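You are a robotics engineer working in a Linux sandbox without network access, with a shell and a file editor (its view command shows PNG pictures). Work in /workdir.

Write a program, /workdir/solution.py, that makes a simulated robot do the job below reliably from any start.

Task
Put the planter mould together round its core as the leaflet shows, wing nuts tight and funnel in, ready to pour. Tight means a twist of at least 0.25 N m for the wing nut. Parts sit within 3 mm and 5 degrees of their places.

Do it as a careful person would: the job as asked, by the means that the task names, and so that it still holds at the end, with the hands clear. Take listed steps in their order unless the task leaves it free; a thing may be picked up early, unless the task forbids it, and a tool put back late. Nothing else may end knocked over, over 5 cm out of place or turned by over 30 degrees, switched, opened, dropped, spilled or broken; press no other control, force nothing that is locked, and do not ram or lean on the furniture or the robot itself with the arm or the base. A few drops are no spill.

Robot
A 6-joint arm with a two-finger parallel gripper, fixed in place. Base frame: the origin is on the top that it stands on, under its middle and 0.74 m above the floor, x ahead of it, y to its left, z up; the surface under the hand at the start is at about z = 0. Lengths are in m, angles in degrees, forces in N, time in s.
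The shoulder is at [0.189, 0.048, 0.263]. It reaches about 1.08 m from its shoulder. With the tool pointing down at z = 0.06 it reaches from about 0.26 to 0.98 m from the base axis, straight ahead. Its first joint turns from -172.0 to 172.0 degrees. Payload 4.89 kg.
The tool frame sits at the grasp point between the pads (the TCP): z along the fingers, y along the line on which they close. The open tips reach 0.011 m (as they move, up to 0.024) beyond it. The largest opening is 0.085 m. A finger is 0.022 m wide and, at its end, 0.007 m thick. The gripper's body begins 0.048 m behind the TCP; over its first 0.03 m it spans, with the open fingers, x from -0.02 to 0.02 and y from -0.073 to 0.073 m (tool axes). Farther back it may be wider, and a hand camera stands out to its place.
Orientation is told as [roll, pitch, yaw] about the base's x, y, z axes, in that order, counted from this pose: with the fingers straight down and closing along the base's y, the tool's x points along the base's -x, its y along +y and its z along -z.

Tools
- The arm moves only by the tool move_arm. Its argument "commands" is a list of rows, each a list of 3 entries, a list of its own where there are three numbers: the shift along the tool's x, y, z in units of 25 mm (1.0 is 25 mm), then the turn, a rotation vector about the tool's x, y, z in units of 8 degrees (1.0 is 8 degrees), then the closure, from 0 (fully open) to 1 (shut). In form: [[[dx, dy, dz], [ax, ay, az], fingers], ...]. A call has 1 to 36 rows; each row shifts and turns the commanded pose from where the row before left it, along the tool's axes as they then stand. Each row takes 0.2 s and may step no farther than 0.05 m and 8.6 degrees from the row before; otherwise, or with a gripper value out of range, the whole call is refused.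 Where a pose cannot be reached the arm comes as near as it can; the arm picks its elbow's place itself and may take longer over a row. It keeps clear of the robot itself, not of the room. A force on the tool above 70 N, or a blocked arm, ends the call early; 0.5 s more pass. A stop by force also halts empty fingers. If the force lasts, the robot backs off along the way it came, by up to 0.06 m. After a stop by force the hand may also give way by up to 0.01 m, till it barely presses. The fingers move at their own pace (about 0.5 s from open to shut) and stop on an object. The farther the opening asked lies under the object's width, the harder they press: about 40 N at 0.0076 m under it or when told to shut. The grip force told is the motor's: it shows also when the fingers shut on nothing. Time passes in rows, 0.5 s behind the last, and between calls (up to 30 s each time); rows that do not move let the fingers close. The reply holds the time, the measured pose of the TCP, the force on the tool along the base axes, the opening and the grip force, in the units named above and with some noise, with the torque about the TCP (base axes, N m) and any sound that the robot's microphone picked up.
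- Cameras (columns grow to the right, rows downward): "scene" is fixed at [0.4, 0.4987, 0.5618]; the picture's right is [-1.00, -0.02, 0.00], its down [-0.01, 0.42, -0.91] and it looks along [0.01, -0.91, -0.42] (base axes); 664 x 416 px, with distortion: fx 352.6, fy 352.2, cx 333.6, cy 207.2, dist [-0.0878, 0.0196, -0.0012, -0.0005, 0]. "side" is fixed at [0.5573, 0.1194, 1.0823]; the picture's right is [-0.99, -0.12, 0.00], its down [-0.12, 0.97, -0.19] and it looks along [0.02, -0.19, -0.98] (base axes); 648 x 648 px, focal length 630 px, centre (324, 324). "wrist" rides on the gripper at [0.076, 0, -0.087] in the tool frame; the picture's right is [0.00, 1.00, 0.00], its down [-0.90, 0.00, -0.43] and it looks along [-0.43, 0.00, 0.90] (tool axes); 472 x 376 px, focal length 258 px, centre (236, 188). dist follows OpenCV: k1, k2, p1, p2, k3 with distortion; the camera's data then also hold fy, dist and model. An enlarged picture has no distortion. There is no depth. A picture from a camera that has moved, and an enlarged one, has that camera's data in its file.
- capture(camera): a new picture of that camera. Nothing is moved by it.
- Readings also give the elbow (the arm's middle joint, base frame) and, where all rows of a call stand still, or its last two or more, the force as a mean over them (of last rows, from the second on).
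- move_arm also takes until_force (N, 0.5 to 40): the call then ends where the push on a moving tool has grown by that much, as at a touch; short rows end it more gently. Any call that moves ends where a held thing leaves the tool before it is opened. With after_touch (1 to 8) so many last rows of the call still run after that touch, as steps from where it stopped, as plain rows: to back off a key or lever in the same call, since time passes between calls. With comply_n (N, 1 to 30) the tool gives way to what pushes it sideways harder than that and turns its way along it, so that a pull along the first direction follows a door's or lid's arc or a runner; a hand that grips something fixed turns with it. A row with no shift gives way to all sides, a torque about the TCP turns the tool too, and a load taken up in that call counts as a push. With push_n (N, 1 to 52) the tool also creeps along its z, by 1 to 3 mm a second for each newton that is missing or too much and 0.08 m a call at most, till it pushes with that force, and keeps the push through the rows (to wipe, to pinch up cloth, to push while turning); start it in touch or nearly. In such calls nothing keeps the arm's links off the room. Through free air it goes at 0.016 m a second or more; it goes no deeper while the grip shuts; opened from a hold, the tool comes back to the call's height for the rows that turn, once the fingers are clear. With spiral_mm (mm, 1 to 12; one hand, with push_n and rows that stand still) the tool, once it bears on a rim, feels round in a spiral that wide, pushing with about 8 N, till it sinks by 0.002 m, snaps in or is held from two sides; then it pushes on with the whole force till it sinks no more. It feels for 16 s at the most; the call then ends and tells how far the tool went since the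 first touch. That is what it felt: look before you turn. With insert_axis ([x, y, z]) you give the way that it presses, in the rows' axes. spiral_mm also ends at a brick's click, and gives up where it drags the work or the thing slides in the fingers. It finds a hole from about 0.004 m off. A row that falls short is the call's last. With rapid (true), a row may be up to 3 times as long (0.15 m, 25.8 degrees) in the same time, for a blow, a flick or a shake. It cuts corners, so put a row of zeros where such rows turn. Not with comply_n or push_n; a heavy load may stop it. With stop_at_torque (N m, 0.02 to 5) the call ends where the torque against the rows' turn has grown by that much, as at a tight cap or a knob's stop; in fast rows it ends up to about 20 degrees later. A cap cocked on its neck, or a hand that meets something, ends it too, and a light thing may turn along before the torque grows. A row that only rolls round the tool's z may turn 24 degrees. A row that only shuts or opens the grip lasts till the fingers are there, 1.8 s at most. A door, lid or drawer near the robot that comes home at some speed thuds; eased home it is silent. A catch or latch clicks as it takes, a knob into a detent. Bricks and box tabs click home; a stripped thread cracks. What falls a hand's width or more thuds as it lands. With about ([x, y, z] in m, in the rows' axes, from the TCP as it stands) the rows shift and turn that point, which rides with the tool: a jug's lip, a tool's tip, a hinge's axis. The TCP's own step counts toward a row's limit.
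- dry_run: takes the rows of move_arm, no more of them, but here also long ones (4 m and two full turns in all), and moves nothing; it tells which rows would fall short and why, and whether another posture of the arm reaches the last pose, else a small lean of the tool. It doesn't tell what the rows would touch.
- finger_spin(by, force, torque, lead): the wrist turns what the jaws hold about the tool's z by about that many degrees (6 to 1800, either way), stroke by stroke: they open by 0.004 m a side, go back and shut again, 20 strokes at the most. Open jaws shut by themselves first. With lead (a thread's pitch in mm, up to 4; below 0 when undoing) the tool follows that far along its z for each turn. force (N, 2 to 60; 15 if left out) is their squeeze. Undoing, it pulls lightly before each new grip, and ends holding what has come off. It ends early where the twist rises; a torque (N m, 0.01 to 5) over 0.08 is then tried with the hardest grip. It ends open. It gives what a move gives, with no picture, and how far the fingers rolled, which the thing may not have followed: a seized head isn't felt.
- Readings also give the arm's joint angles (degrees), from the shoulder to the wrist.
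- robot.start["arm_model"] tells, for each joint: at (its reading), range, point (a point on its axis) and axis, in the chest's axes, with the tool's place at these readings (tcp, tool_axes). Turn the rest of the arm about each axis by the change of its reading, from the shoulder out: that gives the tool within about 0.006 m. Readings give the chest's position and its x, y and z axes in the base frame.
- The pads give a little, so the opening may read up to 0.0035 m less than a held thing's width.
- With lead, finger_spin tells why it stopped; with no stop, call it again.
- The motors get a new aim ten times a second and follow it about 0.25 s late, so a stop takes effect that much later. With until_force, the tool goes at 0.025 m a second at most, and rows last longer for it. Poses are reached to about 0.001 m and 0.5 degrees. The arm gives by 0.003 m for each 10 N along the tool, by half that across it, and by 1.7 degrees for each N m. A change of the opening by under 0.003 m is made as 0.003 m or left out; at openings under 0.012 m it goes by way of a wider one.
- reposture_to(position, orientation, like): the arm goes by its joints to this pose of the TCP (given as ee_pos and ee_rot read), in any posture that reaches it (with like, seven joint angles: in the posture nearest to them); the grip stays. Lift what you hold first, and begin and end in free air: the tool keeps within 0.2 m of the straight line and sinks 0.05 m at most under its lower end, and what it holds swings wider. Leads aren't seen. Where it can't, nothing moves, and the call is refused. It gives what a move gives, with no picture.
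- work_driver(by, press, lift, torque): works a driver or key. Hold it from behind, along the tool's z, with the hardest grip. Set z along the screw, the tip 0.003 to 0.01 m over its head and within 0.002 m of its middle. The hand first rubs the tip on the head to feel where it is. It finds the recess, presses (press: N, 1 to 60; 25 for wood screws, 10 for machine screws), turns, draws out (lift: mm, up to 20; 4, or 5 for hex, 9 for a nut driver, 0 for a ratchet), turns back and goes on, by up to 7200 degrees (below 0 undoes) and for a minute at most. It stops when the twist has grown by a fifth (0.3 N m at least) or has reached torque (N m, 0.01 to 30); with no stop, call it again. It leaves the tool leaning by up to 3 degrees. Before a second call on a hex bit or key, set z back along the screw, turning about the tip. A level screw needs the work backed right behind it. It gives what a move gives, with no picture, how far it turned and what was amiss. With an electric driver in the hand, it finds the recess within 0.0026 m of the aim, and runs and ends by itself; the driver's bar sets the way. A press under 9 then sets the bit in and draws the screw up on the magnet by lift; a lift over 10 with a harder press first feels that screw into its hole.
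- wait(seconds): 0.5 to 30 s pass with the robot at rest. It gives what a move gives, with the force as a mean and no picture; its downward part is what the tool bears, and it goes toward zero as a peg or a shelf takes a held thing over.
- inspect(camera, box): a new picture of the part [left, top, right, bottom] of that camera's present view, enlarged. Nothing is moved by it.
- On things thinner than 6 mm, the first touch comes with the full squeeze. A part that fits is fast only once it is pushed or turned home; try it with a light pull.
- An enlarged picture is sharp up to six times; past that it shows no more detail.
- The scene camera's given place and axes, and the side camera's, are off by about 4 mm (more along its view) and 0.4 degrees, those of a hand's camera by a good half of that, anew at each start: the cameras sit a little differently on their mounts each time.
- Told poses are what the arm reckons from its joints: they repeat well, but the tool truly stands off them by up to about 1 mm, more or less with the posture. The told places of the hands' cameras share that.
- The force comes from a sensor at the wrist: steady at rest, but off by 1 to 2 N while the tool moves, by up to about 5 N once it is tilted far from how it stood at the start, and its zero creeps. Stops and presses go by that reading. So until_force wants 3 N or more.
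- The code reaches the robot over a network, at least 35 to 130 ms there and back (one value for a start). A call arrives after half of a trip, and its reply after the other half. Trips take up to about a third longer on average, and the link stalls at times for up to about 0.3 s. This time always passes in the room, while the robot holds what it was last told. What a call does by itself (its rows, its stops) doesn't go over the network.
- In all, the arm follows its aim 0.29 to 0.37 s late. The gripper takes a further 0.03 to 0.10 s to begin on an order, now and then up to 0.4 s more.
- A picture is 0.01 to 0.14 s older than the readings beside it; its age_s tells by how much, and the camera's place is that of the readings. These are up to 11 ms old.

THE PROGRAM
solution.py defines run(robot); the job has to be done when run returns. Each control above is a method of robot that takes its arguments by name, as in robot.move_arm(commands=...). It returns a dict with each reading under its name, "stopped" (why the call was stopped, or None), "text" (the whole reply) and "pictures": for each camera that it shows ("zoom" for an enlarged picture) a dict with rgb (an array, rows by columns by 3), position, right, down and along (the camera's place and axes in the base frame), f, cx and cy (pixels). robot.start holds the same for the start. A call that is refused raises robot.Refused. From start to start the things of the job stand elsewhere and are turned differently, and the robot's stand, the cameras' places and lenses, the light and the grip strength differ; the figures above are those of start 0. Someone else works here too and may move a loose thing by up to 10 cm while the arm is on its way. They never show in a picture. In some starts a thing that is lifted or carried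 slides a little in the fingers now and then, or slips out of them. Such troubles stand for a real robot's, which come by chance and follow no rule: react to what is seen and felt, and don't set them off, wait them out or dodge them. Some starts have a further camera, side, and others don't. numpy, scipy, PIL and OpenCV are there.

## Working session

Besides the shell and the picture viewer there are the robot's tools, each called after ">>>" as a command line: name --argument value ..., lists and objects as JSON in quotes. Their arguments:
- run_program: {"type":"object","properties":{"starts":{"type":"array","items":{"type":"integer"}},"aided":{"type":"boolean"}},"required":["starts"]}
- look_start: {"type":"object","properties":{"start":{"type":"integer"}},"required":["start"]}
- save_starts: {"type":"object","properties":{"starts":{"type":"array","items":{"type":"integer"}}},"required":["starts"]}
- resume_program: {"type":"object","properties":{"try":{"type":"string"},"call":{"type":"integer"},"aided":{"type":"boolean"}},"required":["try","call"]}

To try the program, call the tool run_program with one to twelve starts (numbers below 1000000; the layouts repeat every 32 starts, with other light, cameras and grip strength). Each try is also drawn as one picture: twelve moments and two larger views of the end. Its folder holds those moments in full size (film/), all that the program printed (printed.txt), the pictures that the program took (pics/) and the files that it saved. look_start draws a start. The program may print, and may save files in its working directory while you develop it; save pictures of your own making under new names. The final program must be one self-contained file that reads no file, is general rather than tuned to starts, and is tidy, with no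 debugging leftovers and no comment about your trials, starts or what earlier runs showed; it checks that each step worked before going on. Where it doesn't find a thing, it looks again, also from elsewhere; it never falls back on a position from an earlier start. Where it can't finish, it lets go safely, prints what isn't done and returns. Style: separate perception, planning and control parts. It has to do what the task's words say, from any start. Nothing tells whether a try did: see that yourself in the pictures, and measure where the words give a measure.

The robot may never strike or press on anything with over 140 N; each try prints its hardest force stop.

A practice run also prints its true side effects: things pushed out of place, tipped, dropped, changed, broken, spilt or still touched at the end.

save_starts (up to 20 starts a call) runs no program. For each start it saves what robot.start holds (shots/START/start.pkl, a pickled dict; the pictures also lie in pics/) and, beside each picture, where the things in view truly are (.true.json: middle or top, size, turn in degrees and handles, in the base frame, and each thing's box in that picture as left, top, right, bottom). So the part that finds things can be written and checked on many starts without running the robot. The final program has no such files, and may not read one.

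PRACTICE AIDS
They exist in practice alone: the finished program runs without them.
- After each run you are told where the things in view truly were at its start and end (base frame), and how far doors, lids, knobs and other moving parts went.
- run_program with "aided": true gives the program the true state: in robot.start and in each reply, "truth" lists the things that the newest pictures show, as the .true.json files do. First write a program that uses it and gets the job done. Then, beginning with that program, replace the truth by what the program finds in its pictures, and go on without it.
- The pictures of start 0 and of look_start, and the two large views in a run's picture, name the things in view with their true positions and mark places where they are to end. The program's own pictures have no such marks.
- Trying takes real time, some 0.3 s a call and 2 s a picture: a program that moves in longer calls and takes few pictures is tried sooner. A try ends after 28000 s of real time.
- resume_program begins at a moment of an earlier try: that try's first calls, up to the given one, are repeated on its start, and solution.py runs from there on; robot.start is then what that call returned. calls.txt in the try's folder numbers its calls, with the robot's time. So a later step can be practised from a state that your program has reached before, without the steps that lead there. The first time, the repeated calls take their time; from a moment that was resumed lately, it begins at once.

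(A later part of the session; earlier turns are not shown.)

```bash
cd /workdir && cat src/d_kinematics.py src/e1_space.py src/e2_grasps.py
```

```text
# ======================================================================================
# Planning: the arm's kinematics
# ======================================================================================

TOOL_DOWN = frame(np.diag([-1.0, 1.0, -1.0]))


class Kinematics:
    """Closed-form model of the six-joint arm in its elbow-up posture; angles in degrees."""

    FOLDED = 160.5

    def __init__(self, start):
        model, used = start["arm_model"], [0, 1, 3, 4, 5, 6]
        point, axis = np.array(model["point"])[used], np.array(model["axis"])[used]
        self.limits = np.array(model["range"])[used]
        self.base = point[0] + start["chest position"]
        flat = point - np.outer(point @ axis[1], axis[1])
        self.upper, self.fore = np.linalg.norm(flat[2] - flat[1]), np.linalg.norm(flat[3] - flat[2])
        self.aside = (point[5] - point[0]) @ axis[1]
        self.link = (point[4] - point[5]) @ axis[4]
        self.tool = (model["tcp"] - point[4]) @ axis[5]

    @staticmethod
    def _plane(azimuth):
        c, s = np.cos(azimuth), np.sin(azimuth)
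        return np.array([c, s, 0.0]), np.array([-s, c, 0.0])

    @staticmethod
    def swing(shoulder):
        """How far the first joint may turn either way before the arm meets the pole behind it."""
        return (np.interp(shoulder, [21, 27, 33, 38, 43, 50, 55], [-106, -108.5, -112, -114.5, -118, -127, -148]),
                np.interp(shoulder, [-30, -14, -12, -3, 4], [60, 74, 81, 105, 121]))

    def chain(self, q):
        """The tool pose, and the arm's links as capsules: (starts, ends, radii)."""
        q1, q2, q3, q4, q5, q6 = np.radians(q)
        ahead, left = self._plane(q1)
        elbow = self.base + self.upper * (ahead * np.sin(q2) + UP * np.cos(q2))
        wrist = elbow + self.fore * (ahead * np.sin(q2 + q3) + UP * np.cos(q2 + q3))
        pitch = q2 + q3 - q4
        out, down = ahead * np.cos(pitch) - UP * np.sin(pitch), -ahead * np.sin(pitch) - UP * np.cos(pitch)
        knuckle = wrist + self.aside * left
        centre = knuckle + self.link * out
        z = down * np.sin(q5) + left * np.cos(q5)
        x = -out * np.cos(q6) - cross(z, out) * np.sin(q6)
        pose = frame(np.stack([x, cross(z, x), z], axis=1), centre + self.tool * z)
        links = [(self.base - 0.15 * UP, self.base, 0.07),
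                 (self.base, self.base + 0.15 * left, 0.07),
                 (self.base + 0.138 * left, elbow + 0.138 * left, 0.06),
                 (elbow + 0.15 * left, elbow, 0.065),
                 (elbow, wrist, 0.05),
                 (wrist - 0.02 * left, knuckle, 0.046),
                 (knuckle - 0.025 * out, centre, 0.046),
                 (centre - 0.025 * z, centre + 0.13 * z, 0.044)]
        return pose, tuple(np.array(column) for column in zip(*links))

    def solve(self, pose, margin=3.0, bend=12.0):
        """Joint angles for a tool pose; None where it is out of reach or near a joint's end."""
        x, z = pose[:3, 0], pose[:3, 2]
        centre = pose[:3, 3] - self.tool * z - self.base
        radius = np.hypot(centre[0], centre[1])
        if radius < 1.15 * self.aside:
            return None
        q1 = np.arctan2(centre[1], centre[0]) - np.arcsin(self.aside / radius)
        ahead, left = self._plane(q1)
        if abs(z @ left) > 0.93:
            return None
        pitch = np.arctan2(-z @ ahead, -z[2])
        out = ahead * np.cos(pitch) - UP * np.sin(pitch)
        far, high = centre @ ahead - self.link * np.cos(pitch), centre[2] + self.link * np.sin(pitch)
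        cosine = (far ** 2 + high ** 2 - self.upper ** 2 - self.fore ** 2) / (2 * self.upper * self.fore)
        if not np.cos(np.radians(self.FOLDED - bend / 4)) < cosine < np.cos(np.radians(bend)):
            return None
        q3 = np.arccos(cosine)
        q2 = np.arctan2(far, high) - np.arctan2(self.fore * np.sin(q3), self.upper + self.fore * cosine)
        q = np.degrees([q1, q2, q3, q2 + q3 - pitch, np.arccos(z @ left), np.arctan2(-x @ cross(z, out), -x @ out)])
        inside = np.all(q > self.limits[:, 0] + margin) and np.all(q < self.limits[:, 1] - margin)
        return q if inside else None


# ======================================================================================
# Planning: free space and routes
# ======================================================================================

PLINTH_POINTS = surface_points(PLINTH, 12 * MM)
POLE, POLE_RADIUS = np.array([-0.08, -0.17]), 0.065


def distance_to_links(points, starts, ends, radii):
    """The least distance between some points and some capsules."""
    along = ends - starts
    lengths = np.sum(along * along, axis=1, keepdims=True)
    ahead = along @ points.T - np.sum(along * starts, axis=1, keepdims=True)
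    share = np.clip(ahead / lengths, 0, 1)
    squares = np.einsum("ij,ij->i", points, points) - 2 * starts @ points.T + share * (share * lengths - 2 * ahead)
    return np.min(np.sqrt(np.maximum(squares.min(axis=1) + np.sum(starts * starts, axis=1), 0)) - radii)


def distances_to_hand(points, opening):
    """For each box of the hand, its distance from the nearest of some points given in the tool frame."""
    low, high = hand_boxes(opening)[..., None]
    outside = np.maximum(np.abs(np.ascontiguousarray(points.T) - (low + high) / 2) - (high - low) / 2, 0)
    return np.sqrt(np.min(np.einsum("ijk,ijk->ik", outside, outside), axis=1, initial=1.0))


class Space:
    """What stands round the arm: a cloud of points, the table top, and the wall as (normal, offset)."""

    AMPLE = 0.03

    def __init__(self, kinematics, clouds, wall):
        self.kinematics, self.wall = kinematics, wall
        self.cloud = np.vstack([PLINTH_POINTS, *clouds])
        self.tree = cKDTree(self.cloud)
        self.sparse = self.cloud[np.unique(np.floor(self.cloud / 0.015), axis=0, return_index=True)[1]]

    def room(self, joints, opening, load=None):
        """The free room round the fingers, and round the rest of the hand, the arm and a load (tool-frame points)."""
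        tool, links = self.kinematics.chain(joints)
        near = self.cloud[self.tree.query_ball_point(apply(tool, np.array([0.01, 0, -0.06])), 0.125)]
        corners = apply(tool, box_corners(*hand_boxes(opening)))
        hand = np.minimum(distances_to_hand(apply(inverse(tool), near), opening), corners[..., 2].min(axis=1))
        normal, offset = self.wall
        starts, ends, radii = (column[2:] for column in links)
        rest = [self.AMPLE, hand[2:].min(), offset - (corners @ normal).max(),
                distance_to_links(self.sparse, starts, ends, radii + 0.005),
                np.min(np.minimum(starts[:, 2], ends[:, 2]) - radii),
                np.min(offset - np.maximum(starts @ normal, ends @ normal) - radii),
                distance_to_links(corners.reshape(-1, 3), *(column[:5] for column in links)) - 0.005,
                distance_to_links(np.array([starts[-1], ends[-1]]), *(column[:4] for column in links)) - 0.055]
        low, high = self.kinematics.swing(joints[1])
        outer = np.vstack([corners.reshape(-1, 3), ends[-3:]])
        if not low <= joints[0] <= high or np.linalg.norm(outer[:, :2] - POLE, axis=1).min() < POLE_RADIUS:
            rest.append(0.0)
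        if load is not None:
            points = apply(tool, load)
            rest += [self.tree.query(points, distance_upper_bound=self.AMPLE)[0].min(), points[:, 2].min()]
        return min(hand[:2].min(), self.AMPLE), min(rest)


class Router:
    """Finds a short free way for the hand, and what it carries, through poses above the way's two ends."""

    LEVELS, CRUISE = (0.0, 0.03, 0.06, 0.09, 0.13, 0.18, 0.25, 0.35), 0.08

    def __init__(self, space, opening, load=None):
        self.space, self.kinematics, self.opening, self.load = space, space.kinematics, opening, load
        self.outline = np.vstack([*box_corners(*hand_boxes(opening)), *([] if load is None else [load])])

    def route(self, start, end):
        """The way's legs, each a list of poses, one a row; None if there is no way."""
        nodes = [self.kinematics.solve(pose, margin=0, bend=0) for pose in (start, end)]
        if nodes[0] is None or nodes[1] is None:
            return None
        self.ends = [(pose[:3, 3], self._room(joints)) for pose, joints in zip((start, end), nodes)]
        nodes = np.array(nodes + [joints for pose in (start, end) for joints in self._above(pose)])
        poses = np.array([self.kinematics.chain(joints)[0] for joints in nodes])
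        steps = poses[:, None, :3, 3] - poses[:, :3, 3]
        lengths = np.linalg.norm(steps, axis=2) / 0.046 + np.linalg.norm(nodes[:, None] - nodes, axis=2) / 25 + 4
        high = np.array([apply(pose, self.outline)[:, 2].min() >= self.CRUISE for pose in poses])
        steep = np.linalg.norm(steps[..., :2], axis=2) < 0.03 + np.abs(steps[..., 2])
        lengths *= steep | (high & high[:, None])
        for margin in (0.018, 0.008, 0.003):
            way = self._shortest(nodes, lengths.copy(), margin)
            if way:
                return [self._rows(nodes[a], nodes[b]) for a, b in way]
        return None

    def _above(self, pose):
        """Joint angles for the pose raised, set upright, and drawn toward the middle of the arm's reach."""
        upright = nudged(pose, np.r_[0, 0, 0, unit(cross(UP, pose[:3, 2])) * np.radians(angle_between(pose[:3, 2], -UP))])
        out = (pose[:3, 3] - self.kinematics.base) * (1, 1, 0)
        for level, share, turned in itertools.product(self.LEVELS, (0, 0.15, 0.4, 1), (pose, upright)):
            joints = self.kinematics.solve(shift(*(share * (unit(out) * 0.5 - out) + level * UP)) @ turned, 1.0, 8.0)
            if joints is not None and (turned is pose or gap(pose, upright)[1] > 3):
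                yield np.r_[np.clip(joints[0], *self.kinematics.swing(joints[1])), joints[1:]]

    def _shortest(self, nodes, lengths, margin):
        """Takes the shortest way and checks it, striking out what is blocked and shunning its like, till one is free."""
        free = set()
        for _ in range(150):
            before, way = dijkstra(lengths, indices=1, return_predecessors=True)[1], [0]
            while before[way[-1]] >= 0:
                way.append(before[way[-1]])
            if way[-1] != 1:
                return None
            for a, b in [(a, a) for a in way[1:-1]] + list(zip(way, way[1:])):
                if (a, b) not in free and not self._leg_is_free(nodes[a], nodes[b], margin):
                    lengths[[a, b]] *= 1.0 + 0.2 * (np.array([[a], [b]]) > 1) if a != b else 0
                    lengths[a, b] = lengths[b, a] = 0
                    lengths[:, [a, b]] = lengths[[a, b]].T
                    break
                free.add((a, b))
            else:
                return list(zip(way, way[1:]))
        return None

    def _room(self, joints):
        return min(self.space.room(joints, self.opening, self.load))

    def _leg_is_free(self, a, b, margin):
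        count = 1 + int(np.abs(b - a) @ (0.8, 0.8, 0.6, 0.4, 0.3, 0.12))
        for k in sorted(range(1, count + 1), key=lambda k: -(k & -k)):
            joints = a + (b - a) * k / count
            place = self.kinematics.chain(joints)[0][:3, 3]
            near_ends = [0.7 * room - 0.5 * MM + 0.25 * np.linalg.norm((place - at) * (1, 1, 0.1)) for at, room in self.ends]
            if self._room(joints) < min(margin, *near_ends):
                return False
        return True

    def _rows(self, a, b):
        count = 1
        while True:
            shares = np.arange(count + 1) / count
            shares -= 0.08 * np.sin(2 * np.pi * shares)
            poses = [self.kinematics.chain(a + (b - a) * share)[0] for share in shares]
            excess = max(np.max(np.divide(gap(p, q), (0.046, 8.0))) for p, q in zip(poses, poses[1:]))
            if excess <= 1:
                return poses[1:]
            count = max(count + 1, int(count * excess))


# ======================================================================================
# Planning: grasps, and the transfers that bring a part to its place
# ======================================================================================

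class Pinch:
    """Where the pads may take a part (mm): the middle, the line of closing, the width there, how far the
    tips go past the middle, the play when open, the most slant against the part's axis, and a cost."""

    def __init__(self, middle, across, width, depth, play, slant=180, cost=0):
        self.middle, self.across = np.array(middle, float) * MM, np.array(across, float)
        self.width, self.depth, self.opening = width * MM, depth * MM, min((width + play) * MM, FULL_OPENING)
        self.slant, self.cost = slant, cost


def directions(count, first=0.0, full=180.0):
    return [turn("z", first + k * full / count)[:3, 0] for k in range(count)]


PINCHES = {
    FOOT: [Pinch((0, 0, 17), way, 50.3, 5, 14) for way in directions(4, 22.5)],
    CORE: [Pinch((0, 0, 51), way, 12, 8, 20) for way in directions(12)]
    + [Pinch((0, 0, 26), way, 35, 9, 20, cost=25) for way in directions(12)],
    SIDE: [Pinch((-0.5, 0, 60.5), (1, 0, 0), 19, 5, 12, slant=2),
           Pinch((-0.5, 0, 57), (1, 0, 0), 20, 8, 20, slant=40, cost=25),
           Pinch((-0.5, 0, 38), (0, 1, 0), 64.8, 8, 18, cost=30)]
    + [Pinch((-2.7, 15 * side, 57), (0.924, 0.383 * side, 0), 16.6, 8, 22, slant=55, cost=25) for side in (1, -1)],
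    COLLAR: [Pinch(44.6 * way + 28 * UP, way, 6.9, 6.5, 16, slant=55) for way in directions(24, full=360)],
    BAR: [Pinch((x, 0, 8), (0, 1, 0), 33.7, 5.5, 20, cost=abs(x) / 2) for x in (0, 25, -25, 50, -50)],
    NUT: [Pinch((0, 0, 14.5), (1, 0, 0), 42, 8, 14), Pinch((0, 0, 10.5), (0, 0, 1), 21, 6, 18, cost=40)]
    + [Pinch((0, 0, 12), turn("y", angle)[:3, 0], 42, 6, 14, cost=80) for angle in (-60, -30, 30, 60)],
    FUNNEL: [Pinch((0, 0, 41), way, 52, 8, 18) for way in directions(12)],
}


class Grasp:
    """A pinch and the tool's pose in the part's frame."""

    def __init__(self, kind, pinch, tool):
        self.kind, self.pinch, self.tool = kind, pinch, tool
        self.slant = np.degrees(np.arccos(np.clip(-tool[2, 2], -1, 1)))

    @property
    def load(self):
        return apply(inverse(self.tool), self.kind.points[::3])

    @cached_property
    def fits(self):
        """Whether the hand, open and shut, keeps clear of the part that it takes."""
        points = apply(inverse(self.tool), self.kind.points)
        wide, shut = (distances_to_hand(points, w) for w in (self.pinch.opening, self.pinch.width))
        return wide.min() > 2.5 * MM and shut[2:].min() > 4 * MM


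def grasps_of(kind, pose):
    """The ways to take a part as it lies: from above or tilted about the line of closing, which is level.

    Close to the table, a tilted hand takes the part with the lower corners of its pads.
    """
    grasps, local = [], inverse(pose)
    for pinch in PINCHES[kind]:
        across, middle = pose[:3, :3] @ pinch.across, apply(pose, pinch.middle)
        if abs(across[2]) > 0.15:
            continue
        above, height = frame(pos=middle) @ turn("z", heading(across) - 90) @ TOOL_DOWN, middle[2] - 1.6 * MM
        for tilt in range(-60, 61, 2 if kind is NUT else 5):
            c, s = np.cos(np.radians(tilt)), abs(np.sin(np.radians(tilt))) + 1e-9
            depth = min(pinch.depth, max((height - PAD_HALF * s) / c, 0.9 * height / (s + c)))
            inside = min(PAD_HALF, (height - depth * c + 1e-9) / s)
            tool = above @ turn("y", tilt) @ shift(np.sign(tilt) * (PAD_HALF - inside), 0, depth - finger_reach(pinch.width))
            if min(depth, inside) > 3.3 * MM:
                grasps += [Grasp(kind, pinch, local @ tool @ turn("z", roll)) for roll in (0, 180)]
    return [grasp for grasp in grasps if grasp.slant <= grasp.pinch.slant]


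def backed_off(tool, distance):
    return tool @ shift(z=-distance)


class Stop:
    """A pose for a part to be taken from or put in: how far above it the part is clear of everything,
    the most slant of the tool against the part's axis, and the ways to take the part from there."""

    def __init__(self, pose, entry=0.0, slant=180, cost=0.0, grasps=None):
        self.pose, self.entry, self.slant, self.cost, self.grasps = pose, entry, slant, cost, grasps


class Planner:
    """Finds a grasp that suits both where a part lies and where it is to go, by way of the table if need be."""

    APPROACH, HOVER, EFFORT = 0.055, 0.008, 3000

    def __init__(self, space, part, goals, spots, shunned=()):
        self.space, self.goals, self.shunned = space, goals, list(shunned)
        self.start = Stop(part.pose, entry=0.017, grasps=grasps_of(part.kind, part.pose))
        self.stages, self.ratings, self.onward, self.effort = [], {}, {}, 0
        for rest in range(part.kind is FUNNEL, len(part.kind.rests)):
            grasps = grasps_of(part.kind, part.kind.rests[rest])
            self.stages += [Stop(part.kind.lying(rest, x, y, yaw), cost=8 * rank + 10 * rest, grasps=grasps)
                            for rank, (x, y) in enumerate(spots) for yaw in range(0, 360, 30)]

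    def first_transfer(self):
        """(grasp, stop) for the first of as few transfers as may be; None if there is no way."""
        for count in (1, 2, 3):
            for _ in range(4):
                found = self._transfer(self.start, count, choices=10)
                if found is None:
                    break
                grasp, stop = found
                lifted, hovering = (shift(z=s.entry + self.HOVER) @ s.pose @ grasp.tool for s in (self.start, stop))
                if Router(self.space, grasp.pinch.width, grasp.load).route(lifted, hovering):
                    return found
                self.shunned.append(self.start.pose @ grasp.tool)
        return None

    def _leads_on(self, stage, count):
        if (stage, count) not in self.onward:
            self.onward[stage, count] = count == 0 or self._transfer(stage, count, choices=1) is not None
        return self.onward[stage, count]

    def _transfer(self, start, count, choices):
        """The best of the first few pairs of grasp and stop from which the goal is reached in count transfers."""
        grasps, stops = start.grasps, self.goals if count == 1 else self.stages
        if not grasps or not stops:
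            return None
        tools = np.array([grasp.tool for grasp in grasps])
        picks, places = start.pose @ tools, np.array([stop.pose for stop in stops])[:, None] @ tools
        tilts = [np.degrees(np.arccos(np.clip(-poses[..., 2, 2], -1, 1))) for poses in (picks, places)]
        costs = sum(tilt + tilt ** 2 / 60 for tilt in tilts) + [grasp.pinch.cost for grasp in grasps]
        costs += np.array([[stop.cost] for stop in stops]) + np.random.default_rng(0).random(costs.shape)
        for tool in self.shunned:
            costs += [60 * (gap(pick, tool)[1] < 20) for pick in picks]
        costs[(tilts[1] > 65) | (np.array([grasp.slant for grasp in grasps]) > [[stop.slant] for stop in stops])] = np.inf
        found = [(np.inf, None)]
        for j, i in zip(*np.unravel_index(np.argsort(costs, axis=None), costs.shape)):
            if costs[j, i] >= min(cost for cost, _ in found) or len(found) > choices:
                break
            if self.onward.get((stops[j], count - 1), True) and self.ratings.get((grasps[i], stops[j]), True):
                taking = self._rating(grasps[i], start)
                putting = taking and self._rating(grasps[i], stops[j])
                if putting and self._leads_on(stops[j], count - 1):
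                    swing = 0.04 * abs(taking[1][5] - putting[1][5])
                    found.append((costs[j, i] + taking[0] + putting[0] + swing, (grasps[i], stops[j])))
        return min(found, key=lambda entry: entry[0])[1]

    def _rating(self, grasp, stop):
        if (grasp, stop) not in self.ratings:
            self.ratings[grasp, stop] = self._rate(grasp, stop)
        return self.ratings[grasp, stop]

    def _rate(self, grasp, stop):
        """A penalty for being cramped or stretched, and the joint angles; None if the hand cannot get there."""
        tool, opening = stop.pose @ grasp.tool, grasp.pinch.opening
        heights = apply(tool, box_corners(*hand_boxes(opening)))[..., 2]
        if heights[:2].min() < 1.0 * MM or heights[2:].min() < 4 * MM:
            return None
        poses = [tool, shift(z=stop.entry + self.HOVER) @ tool, backed_off(tool, 0.02), backed_off(tool, self.APPROACH)]
        solutions = list(itertools.takewhile(lambda joints: joints is not None,
                                             (self.space.kinematics.solve(pose, margin=6.0) for pose in poses)))
        if len(solutions) < len(poses) or self.effort > self.EFFORT:
            return None
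        self.effort += 1
        least = 1.0
        for joints in solutions:
            fingers, rest = self.space.room(joints, opening)
            if fingers < 0.9 * MM or rest < 4 * MM:
                return None
            least = min(least, rest)
        stretch = max(0.0, 30 - min(joints[2] for joints in solutions))
        return (1500 * max(0.0, 0.02 - least) + stretch, solutions[0]) if grasp.fits else None
```

```bash
cd /workdir && cat src/e3_seats.py src/f_arm.py dev/exp1.py dev/run1.py dev/run2.py dev/run3.py dev/t_rec.py dev/load.py
```

```text
class Seat:
    """A part's place in the plate's frame (mm), and the height above which the part is clear of the mould."""

    def __init__(self, kind, x, height, entry, yaw=0):
        self.kind, self.entry = kind, (entry - height) * MM
        self.pose = turn("z", yaw) @ shift(x * MM, 0, height * MM)
        self.part = None

    def poses(self, plate):
        """All poses in which the part fills this seat."""
        yaws = range(0, 360, 30 if self.kind is NUT else self.kind.period or 15)
        return [plate.pose @ self.pose @ turn("z", yaw) for yaw in yaws]

    def goals(self, plate):
        return [Stop(pose, self.entry, 3 if self.kind is NUT else 180) for pose in self.poses(plate)]


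def leaflet_steps():
    return [[Seat(FOOT, 0, 17, 20)],
            [Seat(CORE, 0, 39, 50)],
            [Seat(SIDE, SIDE_RADIUS, 25, 99, yaw) for yaw in (45, 135, 225, 315)],
            [Seat(COLLAR, 0, 73, 99)],
            [Seat(BAR, 0, 107.2, 133)],
            [Seat(NUT, x, 121, 133) for x in (-80, 80)],
            [Seat(FUNNEL, 0, 107.6, 121)]]


# ======================================================================================
# Control: the arm and its camera
# ======================================================================================

class Mishap(Exception):
    """A step went wrong in a way that looking again and another attempt may put right."""


class Arm:
    """Turns tool poses into rows, and keeps the latest readings."""

    def __init__(self, robot):
        self.robot = robot
        self.read(robot.start)
        self.aim, self.opening = self.pose, FULL_OPENING

    def read(self, reply):
        self.pose = frame(Rotation.from_euler("xyz", reply["ee_rot"], degrees=True).as_matrix(), reply["ee_pos"]) @ TOOL_DOWN
        self.force, self.torque = np.array(reply.get("mean force", reply["ft_force"])), np.array(reply["torque"])
        self.width, self.text = reply["width"], reply["text"]
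        return reply["stopped"]

    def rows(self, poses):
        closure = float(np.clip(1 - self.opening / FULL_OPENING, 0, 1))
        steps = [inverse(a) @ b for a, b in zip([self.aim] + poses, poses)]
        return [[(s[:3, 3] / 0.025).tolist(), (np.degrees(rotation_vector(s)) / 8).tolist(), closure] for s in steps]

    def follow(self, poses, **options):
        """Go through the poses, one a row; returns why the arm stopped early, or None."""
        for first in range(0, len(poses), 36):
            chunk = poses[first:first + 36]
            stopped = self.read(self.robot.move_arm(commands=self.rows(chunk), **options))
            distance, angle = gap(self.pose, chunk[-1])
            if not stopped and (distance > 0.008 or angle > 4):
                stopped = "fell short"
            self.aim = self.pose if stopped else chunk[-1]
            if stopped:
                return stopped
        return None

    def go(self, *poses, step=0.02, **options):
        """Go straight from pose to pose."""
        return self.follow([p for a, b in zip([self.aim, *poses], poses) for p in straight(a, b, step)], **options)

    def grip(self, opening):
        self.opening = opening
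        return self.follow([self.aim])

    def steered(self, pose):
        """The pose to aim at so that the tool, which lags a little behind its aim, arrives at the given one."""
        return pose @ inverse(self.pose) @ self.aim


class Eyes:
    """Takes pictures with the hand's camera."""

    def __init__(self, robot, arm):
        self.robot, self.arm, self.lens = robot, arm, np.zeros(7)
        self.sample = robot.capture(camera="wrist")["pictures"]["wrist"]
        self.mount = inverse(arm.pose) @ Picture(self.sample, self.lens).told

    def predicted(self, tool):
        """The camera as it would be with the tool at some pose."""
        picture = Picture(self.sample, self.lens, self.mount, self.arm.width)
        picture.tool, picture.told = tool, tool @ self.mount
        return picture

    def wide(self):
        return self._picture(self.robot.capture(camera="wrist")["pictures"]["wrist"])

    def close(self, points, margin=0.012):
        """A picture enlarged on some points and their surroundings."""
        view = self.predicted(self.arm.pose)
        pixels = np.clip(view.pixels(points), 0, view.size)
        extra = margin * view.f / np.linalg.norm(points.mean(axis=0) - view.eye)
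        share = np.max((np.ptp(pixels, axis=0) + 2 * extra) / view.size)
        if share > 0.85:
            return self.wide()
        size = np.rint(view.size * max(share, 0.2))
        corner = np.clip(np.rint((pixels.min(axis=0) + pixels.max(axis=0) - size) / 2), 0, view.size - size)
        reply = self.robot.inspect(camera="wrist", box=[int(v) for v in (*corner, *(corner + size))])
        return self._picture(reply["pictures"]["zoom"])

    def _picture(self, data):
        picture = Picture(data, self.lens, self.mount, self.arm.width)
        self.arm.pose = picture.tool
        return picture
import pickle,os,json
from PIL import Image
np.set_printoptions(precision=2,suppress=True,linewidth=170)
LOG=open('log.txt','w'); N=[0]
def log(*a): print(*a,file=LOG,flush=True)
def dpose(A,B): return np.r_[(B[:3,3]-A[:3,3])*1e3,np.degrees(rotation_vector(B@inverse(A)))]
def snap(name,pic,parts,others=()):
    im=pic.rgb.copy(); P,n=visible_edges(pic,parts,others)
    if len(P):
        u=pic.pixels(P); d=pic.distance_to_edge(u,n)
        for (x,y),e in zip(np.rint(u).astype(int),d): im[y,x:x+2]=(0,255,0) if e<1.6 else (255,0,255)
    m=pic.hand_mask().astype(np.uint8); im[(m-cv2.erode(m,np.ones((3,3))))>0]=(255,255,0)
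    N[0]+=1; Image.fromarray(im).save('o%03d_%s.png'%(N[0],name))
    pickle.dump(dict(rgb=pic.rgb,f=pic.f,centre=pic.centre,told=pic.told,tool=pic.tool,opening=pic.opening,lens=pic.lens.copy(),parts=[(p.kind.name,p.pose) for p in parts],others=[(p.kind.name,p.pose) for p in others]),open('o%03d_%s.pkl'%(N[0],name),'wb'))
def fit(name,parts,pics,spread,others,about=None,**k):
    f=Fit(parts,pics,spread,others,about,**k); log(' fit',N[0]+1,name,'%.2f'%f.score,dpose(f.about,f.motion@f.about),'doubt',f.doubt*[1e3,1e3,1e3,57,57,57])
    for p,T in zip(parts,f.poses): p.pose=T
    for p in pics: snap(name,p,parts,others)
    return f
def state(arm,name,st=None): log(' ',name,'STOP '+st if st else '','off',dpose(arm.aim,arm.pose),'F',arm.force,'T',arm.torque,'w %.1f'%(arm.width*1e3),[l for l in arm.text.split('\n') if 'sound' in l or 'heard' in l])
class Exp:
    def __init__(s,robot):
        s.robot=robot; s.arm=Arm(robot); s.eyes=Eyes(robot,s.arm); s.K=Kinematics(robot.start)
        s.parts,s.clouds,s.wall=true_world(robot.start['truth']); s.plate=[p for p in s.parts if p.kind is PLATE][0]; s.mould=[s.plate]; s.allp=[Part(p.kind,p.pose) for p in s.parts]
    def space(s,but=None): return Space(s.K,s.clouds+[p.points for p in s.parts if p is not but],s.wall)
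    def travel(s,pose,opening,held=None):
        load=None if held is None else apply(inverse(s.arm.pose),held.points[::3])
        for leg in Router(s.space(held),opening,load).route(s.arm.aim,pose):
            st=s.arm.follow(leg)
            if st: state(s.arm,'travel',st); raise Mishap(st)
    def calibrate(s):
        pics=[]; c=s.plate.pose[:3,3]; az=heading(c-s.K.base)
        for roll,z,d in((-110,0.19,0.04),(0,0.3,0.09),(110,0.24,0.06)):
            T=shift(c[0],c[1],z)@turn('z',az+roll)@shift(-d)@TOOL_DOWN
            s.travel(T,FULL_OPENING); pics.append(s.eyes.close(s.plate.points))
        f=Fit([s.plate],pics,leeway(3,3,1,0,0,2),[p for p in s.parts if p is not s.plate],lens_spread=np.r_[leeway(2,2,2,.3,.3,.3),0.015])
        s.eyes.lens+=f.lens_change; log('calib',f.score,dpose(s.plate.pose,f.poses[0]),s.eyes.lens*1e3); s.plate.pose=f.poses[0]
        for p in pics: snap('calib',p,[s.plate])
    def pick(s,part,g):
        arm=s.arm; others=[p for p in s.parts if p is not part]; yaw=3*(part.kind.period>0 or part.pose[2,2]<.9)
        arm.opening=g.pinch.opening; s.travel(backed_off(part.pose@g.tool,0.055),g.pinch.opening)
        fit('look',[part],[s.eyes.close(part.points)],leeway(3,3,.5,0,0,yaw),others)
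        T=part.pose@g.tool; st=arm.go(backed_off(T,0.04),T,step=0.005,until_force=8); state(arm,'down',st)
        fit('between',[part],[s.eyes.close(part.points)],leeway(1,1,.5,0,0,yaw/2),others); log('  miss',dpose(np.eye(4),inverse(arm.pose)@part.pose@g.tool))
        st=arm.grip(0); state(arm,'shut',st); hold=inverse(arm.pose)@part.pose
        st=arm.go(shift(z=0.025)@arm.aim,step=0.01); state(arm,'lift',st); part.pose=arm.pose@hold
        return hold
    def hover(s,part,g,hold,stop,final):
        arm=s.arm; others=[p for p in s.parts if p is not part]; rel=inverse(s.plate.pose)@stop.pose
        up=shift(z=stop.entry+0.008); s.travel(up@stop.pose@inverse(hold),g.pinch.width,part)
        for n in range(3):
            part.pose=arm.pose@hold; a=arm.pose; pic=s.eyes.close(part.points); log('  creep',dpose(a,arm.pose)); part.pose=arm.pose@hold
            fit('held',[part],[pic],leeway(2,.7,2,1.5,4,2 if part.kind.period or g.slant>3 or part.kind is COLLAR else 0),others,about=arm.pose@shift(z=finger_reach(arm.width)-0.006)); hold=inverse(pic.tool)@part.pose
            if final: fit('mould',s.mould,[s.eyes.wide()],leeway(1.5,1.5,.5,0,0,.5),[p for p in s.parts if p not in s.mould],about=s.plate.pose)
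            goal=s.plate.pose@rel if final else stop.pose; T=up@goal@inverse(hold); log('  err',dpose(part.pose,up@goal))
            d,a=gap(part.pose,up@goal)
            if d<0.0005 and a<0.5: break
            arm.go(arm.steered(T)); state(arm,'steer')
        return goal,hold
    def put(s,part,g,hold,stop,final):
        arm=s.arm; goal,hold=s.hover(part,g,hold,stop,final); T=arm.steered(goal@inverse(hold)); f0=arm.force
        if part.kind is SIDE and final:
            out=shift(*(goal[:3,0]*0.003)); st=arm.go(out@arm.aim,shift(z=0.007)@out@T,shift(z=0.006)@T,step=0.005,until_force=8); state(arm,'lead',st)
        st=arm.go(shift(z=-0.0015)@T,step=0.002,until_force=8); state(arm,'insert',st); log('  short',dpose(goal,arm.pose@hold),'dF',arm.force-f0)
        if st:
            a=arm.pose; arm.follow([arm.aim]*2); log('  after',dpose(a,arm.pose),arm.force-f0)
        part.pose=arm.pose@hold
        st=arm.grip(g.pinch.opening); state(arm,'open',st); arm.go(backed_off(arm.aim,0.055),step=0.012); state(arm,'back')
        fit('placed',[part],[s.eyes.close(part.points)],leeway(1.5,1.5,1.5,2,2,2*(part.kind.period>0)),[p for p in s.parts if p is not part]); log('  off seat',dpose(goal,part.pose))
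    def fill(s,seat,last=True):
        part=[p for p in s.parts if p.kind is seat.kind and p not in s.mould][0]
        while True:
            sp=s.space(part); g,stop=Planner(sp,part,seat.goals(s.plate),true_spots(sp,s.allp,part.centre)).first_transfer(); final=stop.grasps is None
            log(seat.kind.name,'slant %.0f'%g.slant,'final',final)
            hold=s.pick(part,g)
            if final and not last: return part,g,hold,stop
            s.put(part,g,hold,stop,final)
            if final:
                part.pose=min(seat.poses(s.plate),key=lambda T:gap(T,part.pose)[1]); s.mould.append(part); return
            R=[angle_between(part.pose[2,:3],r[2,:3]) for r in part.kind.rests]; part.pose=frame(stop.pose[:3,:3],np.r_[part.pose[:2,3],stop.pose[2,3]])
def run(robot):
    e=Exp(robot); e.calibrate()
    for step in leaflet_steps()[:5]:
        for seat in step: e.fill(seat)
    part,g,hold,stop=e.fill(leaflet_steps()[5][0],last=False)
    goal,hold=e.hover(part,g,hold,stop,True)
    pickle.dump(dict(goal=goal,hold=hold,aim=e.arm.aim,lens=e.eyes.lens,mount=e.eyes.mount,parts=[(p.kind.name,p.pose) for p in e.parts]),open('state.pkl','wb'))
def run(robot):
    arm=Arm(robot); arm.opening=0.0; goal,hold=STATE['goal'],STATE['hold']
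    def st(n,s=None):
        log(n,'z %.1f'%(arm.pose[2,3]*1e3),'yaw %.1f'%heading(arm.pose[:3,1]),'off',dpose(arm.aim,arm.pose),'F',arm.force,'T',arm.torque,'w %.1f'%(arm.width*1e3),'STOP '+s[:70] if s else '',[l for l in arm.text.split('\n')[12:] if 'chest' not in l and 'stopped in' not in l])
    eyes=Eyes(robot,arm)
    arm.grip(0.054); st('open'); eyes.close(Part(NUT,arm.pose@hold).points); arm.grip(0); st('shut')
    for k in range(20):
        if abs(arm.torque[2])>1.3: break
        s=arm.follow([arm.aim@turn('z',(1+(k>5))*i) for i in range(1,3)]+[arm.aim@turn('z',2*(1+(k>5)))]*2); st('tight',s)
    eyes.close(Part(NUT,arm.pose@hold).points)
    arm.grip(0.056); st('open'); arm.go(backed_off(arm.aim,0.06))
def chroma(rgb):
    L=np.log(cv2.blur(rgb,(3,3)).astype(np.float32)+8); return L[...,0]-L[...,1],L[...,1]-L[...,2]
def dump(name,pic,**k):
    N[0]+=1
    pickle.dump(dict(rgb=pic.rgb,f=pic.f,centre=pic.centre,told=pic.told,tool=pic.tool,opening=pic.opening,lens=pic.lens.copy(),**k),open('o%03d_%s.pkl'%(N[0],name),'wb'))
def run(robot):
    e=Exp(robot); arm,eyes,K=e.arm,e.eyes,e.K; truth={t['name']+str(t['centre']):t for t in robot.start['truth']}
    cells=np.stack(np.meshgrid(np.arange(-1.2,1.2,.01),np.arange(-1.2,1.2,.01),0),-1).reshape(-1,3); seen=np.zeros(len(cells),bool)
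    a0=heading(arm.pose[:3,3]-K.base); todo=[wrap(a0+30*k) for k in range(-5,6)]; a=a0
    def pose(a): return shift(*K.base[:2])@turn('z',a)@shift(0.37,0,0.54)@turn('y',4)@TOOL_DOWN
    sp=Space(K,[],(np.array([1.,0,0]),5.))
    def ok(T):
        q=K.solve(T); return q is not None and min(sp.room(q,FULL_OPENING))>0.01
    todo=[x for x in todo if ok(pose(x))]; a=min(todo,key=lambda x:abs(x-a0))
    while True:
        todo.remove(a)
        for leg in Router(sp,FULL_OPENING).route(arm.aim,pose(a)):
            st=arm.follow(leg)
            if st: log('stop',a,st)
        ee=arm.pose; pic=eyes.wide(); dump('survey',pic,ee=ee)
        u,v=chroma(pic.rgb); m=(u>0.2)&(u-v>0.1)&(v<0.5*u+0.03)&(v>-0.1)&~pic.hand_mask(); m=cv2.erode(m.astype(np.uint8),np.ones((5,5)))>0
        px=pic.pixels(cells); inside=pic.contains(px); x,y=np.rint(px[inside]).astype(int).T; seen[inside]|=m[y,x]
        hull=cv2.convexHull(cells[seen,:2].astype(np.float32))
        c=[x for x in todo if cv2.pointPolygonTest(hull,tuple(map(float,apply(shift(*K.base[:2])@turn('z',x),np.array([0.5,0,0]))[:2])),True)>0]
        if not c: break
        a=min(c,key=lambda x:abs(x-a))
    pickle.dump(list(truth.values()),open('truth.pkl','wb'))
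    c=e.plate.pose[:3,3]; az=heading(c-K.base)
    if robot.start['ee_pos'][2]*1e4%2<1 and e.wall[1]<4:
        for roll,lean,side,d in [(0,0,0,.5),(0,0,0,.3),(0,0,0,.21),(-120,0,0,.22),(-120,0,0,.35),(-60,0,20,.3),(-60,-25,0,.25),(0,25,0,.25),(0,-25,0,.3),(0,0,-25,.25),(60,0,25,.25),(120,0,0,.35),(120,0,0,.22),(120,25,0,.25),(90,0,0,.45)]:
            R=turn('z',az)@turn('y',lean)@turn('x',side)@turn('z',roll)@TOOL_DOWN; cam=R@eyes.mount; T=shift(*(c+0.04*UP-cam[:3,3]-d*unit(cam[:3,2]-0.2*cam[:3,1])))@R
            T=shift(z=max(0,0.17-T[2,3]))@T
            if not ok(T) or min(e.space().room(K.solve(T),FULL_OPENING))<0.025: continue
            try: e.travel(T,FULL_OPENING)
            except Exception as x: log('no',x); continue
            ee=arm.pose; dump('calib',eyes.close(e.plate.points),ee=ee,view=(roll,lean,side,d))
exec(open('dev/load.py').read())
class Fake:
    def __init__(s,p): s.p=p
    def wide(s): return s.p
    def enlarged(s,px,extra):
        p=s.p; share=np.max((np.ptp(px,axis=0)+2*extra)/p.size)
        if share>0.85: return p
        size=np.rint(p.size*max(share,0.2)); c=np.clip(np.rint((px.min(0)+px.max(0)-size)/2),0,p.size-size); k=p.size[0]/size[0]
        rgb=cv2.warpAffine(p.rgb,np.c_[k*np.eye(2),k*(0.5-c)-0.5],tuple(p.size.tolist()),flags=cv2.INTER_CUBIC); T=p.told; cc=(p.centre+.5-c)*k
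        return Picture(dict(rgb=rgb,f=p.f*k,cx=cc[0],cy=cc[1],right=T[:3,0],down=T[:3,1],along=T[:3,2],position=T[:3,3]),p.lens,inverse(p.tool)@T,p.opening)
_r=recognise; G=[]
def recognise(pic,blob,hidden,others,kinds):
    g,p=_r(pic,blob,hidden,others,kinds)
    if p is not None: G.append((g,p,pic))
    return g,p
bad=[]
for s in map(int,sys.argv[1:]):
    P=[reload_pic(f)[0] for f in sorted(glob.glob(f'runs/017_start{s}/o*survey.pkl'))]; W=World(); t0=time.time(); G.clear()
    for p in P: W.floor.add_bare(p); W.floor.trace_outline()
    W.place_leaflet(P); t1=time.time()
    for p in P:
        if W.plate_lost: W.observe(Fake(p))
    for p in P: W.observe(Fake(p))
    T,_,_=true_world(things(s)); out=[]
    def match(p):
        c=[q for q in T if q.kind is p.kind and np.linalg.norm(q.centre-p.centre)<0.015]
        if not c: return None
        return 0 if p.kind.period==0 else abs(wrap(heading(c[0].pose[:3,0])-heading(p.pose[:3,0]),p.kind.span(p.kind is NUT)))+angle_between(c[0].pose[2,:3],p.pose[2,:3])
    for g,p,pic in G:
        m=match(p); out.append('%s%s%.0f'%(p.kind.name[:3],'!' if m is None else '~' if m>12 else ':',g*100))
        if (m is None or m>12)==(g>W.GOOD): bad.append(overlay(pic,[p]))
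    print(s,'%.1f %.1f'%(t1-t0,time.time()-t1),'wall %.1f'%heading(W.wall[0]),len(W.loose),'missing',[q.kind.name for q in T if not any(p.kind is q.kind and np.linalg.norm(q.centre-p.centre)<0.015 for p in W.things())],' '.join(out),flush=True)
if bad: mont(bad[:20],5,scale=0.55)
import glob as _g
for _f in sorted(_g.glob('/workdir/src/*.py')): exec(compile(open(_f).read(),_f,'exec'))
exec(open('/workdir/dev/common.py').read())
np.set_printoptions(precision=2,suppress=True,linewidth=170)
def overlay(pic,parts,others=(),hand=False):
    im=pic.rgb.copy()
    if parts:
        P,n=visible_edges(pic,parts,others); u=pic.pixels(P); d=pic.distance_to_edge(u,n)
        for (x,y),e in zip(np.rint(u).astype(int),d): im[y:y+2,x:x+2]=(0,255,0) if e<1.6 else (255,0,255)
    if hand:
        m=pic.hand_mask().astype(np.uint8); im[(m-cv2.erode(m,np.ones((3,3))))>0]=(255,255,0)
    return im
def dpose(A,B):
    return np.r_[(B[:3,3]-A[:3,3])*1e3,np.degrees(rotation_vector(B@inverse(A)))]
KIND={k.name:k for k in KINDS}
def reload_pic(f,lens=None):
    d=pickle.load(open(f,'rb')); T=d['told']
    p=Picture(dict(rgb=d['rgb'],f=d['f'],cx=d['centre'][0]+.5,cy=d['centre'][1]+.5,right=T[:3,0],down=T[:3,1],along=T[:3,2],position=T[:3,3]),d['lens'].copy() if lens is None else lens,inverse(d['tool'])@T,d['opening'])
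    return p,[Part(KIND[n],P) for n,P in d.get('parts',[])],[Part(KIND[n],P) for n,P in d.get('others',[])]
```

```bash
cd /workdir && cat dev/common.py dev/truthworld.py t_plan.py build.py mont.py truthlib.py; cat plan_all.sh
```

```text
import sys,pickle,glob,time
sys.path.insert(0,'/workdir')
from mont import mont
from truthlib import *
NAME={'clamping plate':'PLATE','foot piece':'FOOT','core':'CORE','side piece':'SIDE','collar':'COLLAR','clamp bar':'BAR','wing nut':'NUT','sprue funnel':'FUNNEL'}
def true_pose(t):
    k=globals()[NAME[t['name']]]; c=np.array(t['centre'],float)
    if k is SIDE:
        R=turn('z',t['yaw']+45); return k,frame(R[:3,:3],c-apply(R,np.array([32.6-SIDE_RADIUS,0,33])*MM))
    if k is NUT: return k,k.lying(1,c[0],c[1],t['yaw'])
    if k is FUNNEL and t['tilt']>30: return k,None
    return k,k.lying(0,c[0],c[1],t['yaw'])
def true_world(th):
    parts=[];clouds=[];wall=(np.array([1.,0,0]),5.)
    for t in th:
        c=np.array(t['centre'],float)
        if t['name'] in NAME:
            k,p=true_pose(t)
            if p is None: p=k.lying(1,c[0],c[1],t['yaw'])
            parts.append(Part(k,p))
        elif t['name']=='leaflet':
            T=shift(c[0],c[1])@turn('z',t['yaw'])
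            m=Mesh([sweep(np.array([[(x,-96.5,0),(x,57,265),(x,96,0)] for x in(-210,210)])*MM,False)])
            clouds.append(apply(T,surface_points(m,0.008))); n=T[:3,1]; wall=(n,n@apply(T,np.array([0,0.105,0])))
        elif abs(t['foot_top_z'][0])<0.01:
            s=np.array(t['size'])*500
            clouds.append(apply(shift(c[0],c[1])@turn('z',t['yaw']),surface_points(Mesh([slab(rectangle(s[0],s[1]),0,2*s[2])]),0.006)))
    return parts,clouds,wall
def true_spots(space,parts,near):
    g=np.stack(np.meshgrid(np.arange(-1,1,.02),np.arange(-1,1,.02)),-1).reshape(-1,2)
    r=np.linalg.norm(g-space.kinematics.base[:2],axis=1); g=g[(r>.38)&(r<.72)]
    hull=cv2.convexHull(np.array([p.centre[:2] for p in parts],np.float32))
    g=g[[cv2.pointPolygonTest(hull,tuple(map(float,x)),True)>-0.06 for x in g]]
    d=cKDTree(space.cloud[:,:2]).query(g)[0]; sc=np.minimum(d,0.16)-0.1*np.linalg.norm(g-near[:2],axis=1); out=[]
    for i in np.argsort(-sc):
        if d[i]>0.06 and all(np.linalg.norm(g[i]-o)>0.1 for o in out): out.append(g[i])
    return out[:3]
def parts_of_room(sp,joints,opening,load=None):
    tool,links=sp.kinematics.chain(joints); corners=apply(tool,box_corners(*hand_boxes(opening))); n,o=sp.wall; s,e,r=(c[2:] for c in links)
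    h=distances_to_hand(apply(inverse(tool),sp.cloud),opening)
    d=dict(fing=h[:2].min()+0.003,hand=h[2:].min(),htab=corners[2:,:,2].min(),hwall=o-(corners@n).max(),links=distance_to_links(sp.sparse,s,e,r+.005).min(),ltab=np.min(np.minimum(s[:,2],e[:,2])-r),lwall=np.min(o-np.maximum(s@n,e@n)-r),
      self=distance_to_links(corners.reshape(-1,3),*(c[:5] for c in links)).min()-.005,self2=distance_to_links(np.array([s[-1],e[-1]]),*(c[:4] for c in links)).min()-.055,
      pole=float(sp.kinematics.swing(joints[1])[0]<=joints[0]<=sp.kinematics.swing(joints[1])[1]))
    if load is not None: d['load']=sp.tree.query(apply(tool,load))[0].min()
    k=min(d,key=d.get); return k,d[k]
def why(sp,g,stop):
    tool=stop.pose@g.tool; h=apply(tool,box_corners(*hand_boxes(g.pinch.opening)))[...,2]
    if h[2:].min()<.004: return 'table'
    for i,p in enumerate([tool,shift(z=stop.entry+.008)@tool,backed_off(tool,.02),backed_off(tool,.055)]):
        q=sp.kinematics.solve(p,6)
        if q is None: return 'ik%d'%i
        k,v=parts_of_room(sp,q,g.pinch.opening)
        if v<.004: return k+str(i)
    return 'ok' if g.fits else 'fits'
NAME={'clamping plate':'PLATE','foot piece':'FOOT','core':'CORE','side piece':'SIDE','collar':'COLLAR','clamp bar':'BAR','wing nut':'NUT','sprue funnel':'FUNNEL'}
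def true_pose(t):
    k=globals()[NAME[t['name']]]; c=np.array(t['centre'],float)
    if k is SIDE:
        R=turn('z',t['yaw']+45); return k,frame(R[:3,:3],c-apply(R,np.array([32.6-SIDE_RADIUS,0,33])*MM))
    if k is NUT: return k,k.lying(1,c[0],c[1],t['yaw'])
    if k is FUNNEL and t['tilt']>30: return k,None
    return k,k.lying(0,c[0],c[1],t['yaw'])
def true_world(th):
    parts=[];clouds=[];wall=(np.array([1.,0,0]),5.)
    for t in th:
        c=np.array(t['centre'],float)
        if t['name'] in NAME:
            k,p=true_pose(t)
            if p is None: p=k.lying(1,c[0],c[1],t['yaw'])
            parts.append(Part(k,p))
        elif t['name']=='leaflet':
            T=shift(c[0],c[1])@turn('z',t['yaw'])
            m=Mesh([sweep(np.array([[(x,-96.5,0),(x,57,265),(x,96,0)] for x in(-210,210)])*MM,False)])
            clouds.append(apply(T,surface_points(m,0.008))); n=T[:3,1]; wall=(n,n@apply(T,np.array([0,0.105,0])))
        elif abs(t['foot_top_z'][0])<0.01:
            s=np.array(t['size'])*500
            clouds.append(apply(shift(c[0],c[1])@turn('z',t['yaw']),surface_points(Mesh([slab(rectangle(s[0],s[1]),0,2*s[2])]),0.006)))
    return parts,clouds,wall
def true_spots(space,parts,near):
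    g=np.stack(np.meshgrid(np.arange(-1,1,.02),np.arange(-1,1,.02)),-1).reshape(-1,2)
    r=np.linalg.norm(g-space.kinematics.base[:2],axis=1); g=g[(r>.38)&(r<.72)]
    hull=cv2.convexHull(np.array([p.centre[:2] for p in parts],np.float32))
    g=g[[cv2.pointPolygonTest(hull,tuple(map(float,x)),True)>-0.06 for x in g]]
    d=cKDTree(space.cloud[:,:2]).query(g)[0]; sc=np.minimum(d,0.16)-0.1*np.linalg.norm(g-near[:2],axis=1); out=[]
    for i in np.argsort(-sc):
        if d[i]>0.06 and all(np.linalg.norm(g[i]-o)>0.1 for o in out): out.append(g[i])
    return out[:3]
def parts_of_room(sp,joints,opening,load=None):
    tool,links=sp.kinematics.chain(joints); corners=apply(tool,box_corners(*hand_boxes(opening))); n,o=sp.wall; s,e,r=(c[2:] for c in links)
    h=distances_to_hand(apply(inverse(tool),sp.cloud),opening)
    d=dict(fing=h[:2].min()+0.003,hand=h[2:].min(),htab=corners[2:,:,2].min(),hwall=o-(corners@n).max(),links=distance_to_links(sp.sparse,s,e,r+.005).min(),ltab=np.min(np.minimum(s[:,2],e[:,2])-r),lwall=np.min(o-np.maximum(s@n,e@n)-r),
      self=distance_to_links(corners.reshape(-1,3),*(c[:5] for c in links)).min()-.005,self2=distance_to_links(np.array([s[-1],e[-1]]),*(c[:4] for c in links)).min()-.055,
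      pole=float(sp.kinematics.swing(joints[1])[0]<=joints[0]<=sp.kinematics.swing(joints[1])[1]))
    if load is not None: d['load']=sp.tree.query(apply(tool,load))[0].min()
    k=min(d,key=d.get); return k,d[k]
def why(sp,g,stop):
    tool=stop.pose@g.tool; h=apply(tool,box_corners(*hand_boxes(g.pinch.opening)))[...,2]
    if h[2:].min()<.004: return 'table'
    for i,p in enumerate([tool,shift(z=stop.entry+.008)@tool,backed_off(tool,.02),backed_off(tool,.055)]):
        q=sp.kinematics.solve(p,6)
        if q is None: return 'ik%d'%i
        k,v=parts_of_room(sp,q,g.pinch.opening)
        if v<.004: return k+str(i)
    return 'ok' if g.fits else 'fits'
exec(open('dev/load.py').read())
from collections import Counter
for s in (map(int,sys.argv[1:]) if sys.argv[1:] else range(32)):
    K=Kinematics(start(s)); parts,clouds,wall=true_world(things(s)); allp=[Part(p.kind,p.pose) for p in parts]
    plate=[p for p in parts if p.kind is PLATE][0]; out=[]; t0=time.time(); placed=[]
    for step in leaflet_steps():
        for seat in step:
            c=[p for p in parts if p.kind is seat.kind and p not in placed]
            if not c: out.append('none'); continue
            txt=''
            for part in c:
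                sp=Space(K,clouds+[p.points for p in parts if p is not part],wall)
                if Planner(sp,part,seat.goals(plate),true_spots(sp,allp,part.centre)).first_transfer(): break
            for n in range(4):
                sp=Space(K,clouds+[p.points for p in parts if p is not part],wall); spots=true_spots(sp,allp,part.centre)
                pl=Planner(sp,part,seat.goals(plate),spots); r=pl.first_transfer()
                if r is None:
                    txt+='FAIL(r%.2f az%.0f q%d spots%d) %s %s'%(np.linalg.norm((part.centre-K.base)[:2]),heading(part.centre-K.base),pl.effort,len(spots),dict(Counter(why(sp,g,pl.start) for g in pl.start.grasps)),dict(Counter(why(sp,g,o) for g in grasps_of(part.kind,part.kind.rests[0]) for o in pl.goals if g.slant<=o.slant))); part.pose=seat.poses(plate)[0]; break
                g,goal=r; a=part.pose@g.tool; b=goal.pose@g.tool
                ta,tb=angle_between(a[:3,2],-UP),angle_between(b[:3,2],-UP)
                A,B,load=shift(z=.025)@a,shift(z=goal.entry+.008)@b,apply(inverse(g.tool),part.kind.points[::3])
                t1=time.time(); R=Router(sp,g.pinch.width,load).route(A,B)
                if time.time()-t1>3 or R and len(R)>3: txt+='slow%.0f/%d '%(time.time()-t1,len(R or []))
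                if R is None:
                    qa,qb=K.solve(A),K.solve(B); txt+='%.0f>%.0f NOROUTE q%s>%s '%(ta,tb,qa.round(),qb.round())
                part.pose=goal.pose
                if goal.grasps is None: break
            placed.append(part)
            if txt: out.append(seat.kind.name[:4]+':'+txt)
    print(s,'%.0fs'%(time.time()-t0),'|'.join(out),flush=True)
import glob,sys
src=''.join(open(f).read() for f in sorted(glob.glob('/workdir/src/*.py')))
for f in sys.argv[1:]: src+='\n\n'+open(f).read()
open('/workdir/solution.py','w').write(src); compile(src,'solution.py','exec'); print(src.count('\n'),'lines')
import sys,pickle,numpy as np
from PIL import Image
def mont(ims,cols,out='/workdir/v.png',scale=1):
    ims=[Image.fromarray(i) if isinstance(i,np.ndarray) else i for i in ims]
    w=int(max(i.size[0] for i in ims)*scale);h=int(max(i.size[1] for i in ims)*scale)
    M=Image.new('RGB',(w*cols,h*((len(ims)+cols-1)//cols)))
    for k,i in enumerate(ims): M.paste(i.resize((int(i.size[0]*scale),int(i.size[1]*scale)),Image.LANCZOS),((k%cols)*w,(k//cols)*h))
    M.save(out)
if __name__=='__main__':
    ims=[pickle.load(open(f,'rb'))['rgb'] if f.endswith('pkl') else Image.open(f).convert('RGB') for f in sys.argv[3:]]
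    mont(ims,int(sys.argv[1]),scale=float(sys.argv[2]))
import json,glob,pickle,os
import numpy as np
def things(s):
    th={}
    for f in sorted(glob.glob(f'/workdir/shots/{s}/pics/*.true.json')):
        for t in json.load(open(f))['things']:
            th[(t['name'],tuple(t['centre']))]=t
    return [th[k] for k in sorted(th)]
def start(s): return pickle.load(open(f'/workdir/shots/{s}/start.pkl','rb'))
(timeout 280 python3 t_plan.py $(seq 0 2 31) > o1.txt & timeout 280 python3 t_plan.py $(seq 1 2 31) > o2.txt; wait); sort -n o1.txt o2.txt | awk 'NF>2' | tr -d "'"; cat o1.txt o2.txt | wc -l
```

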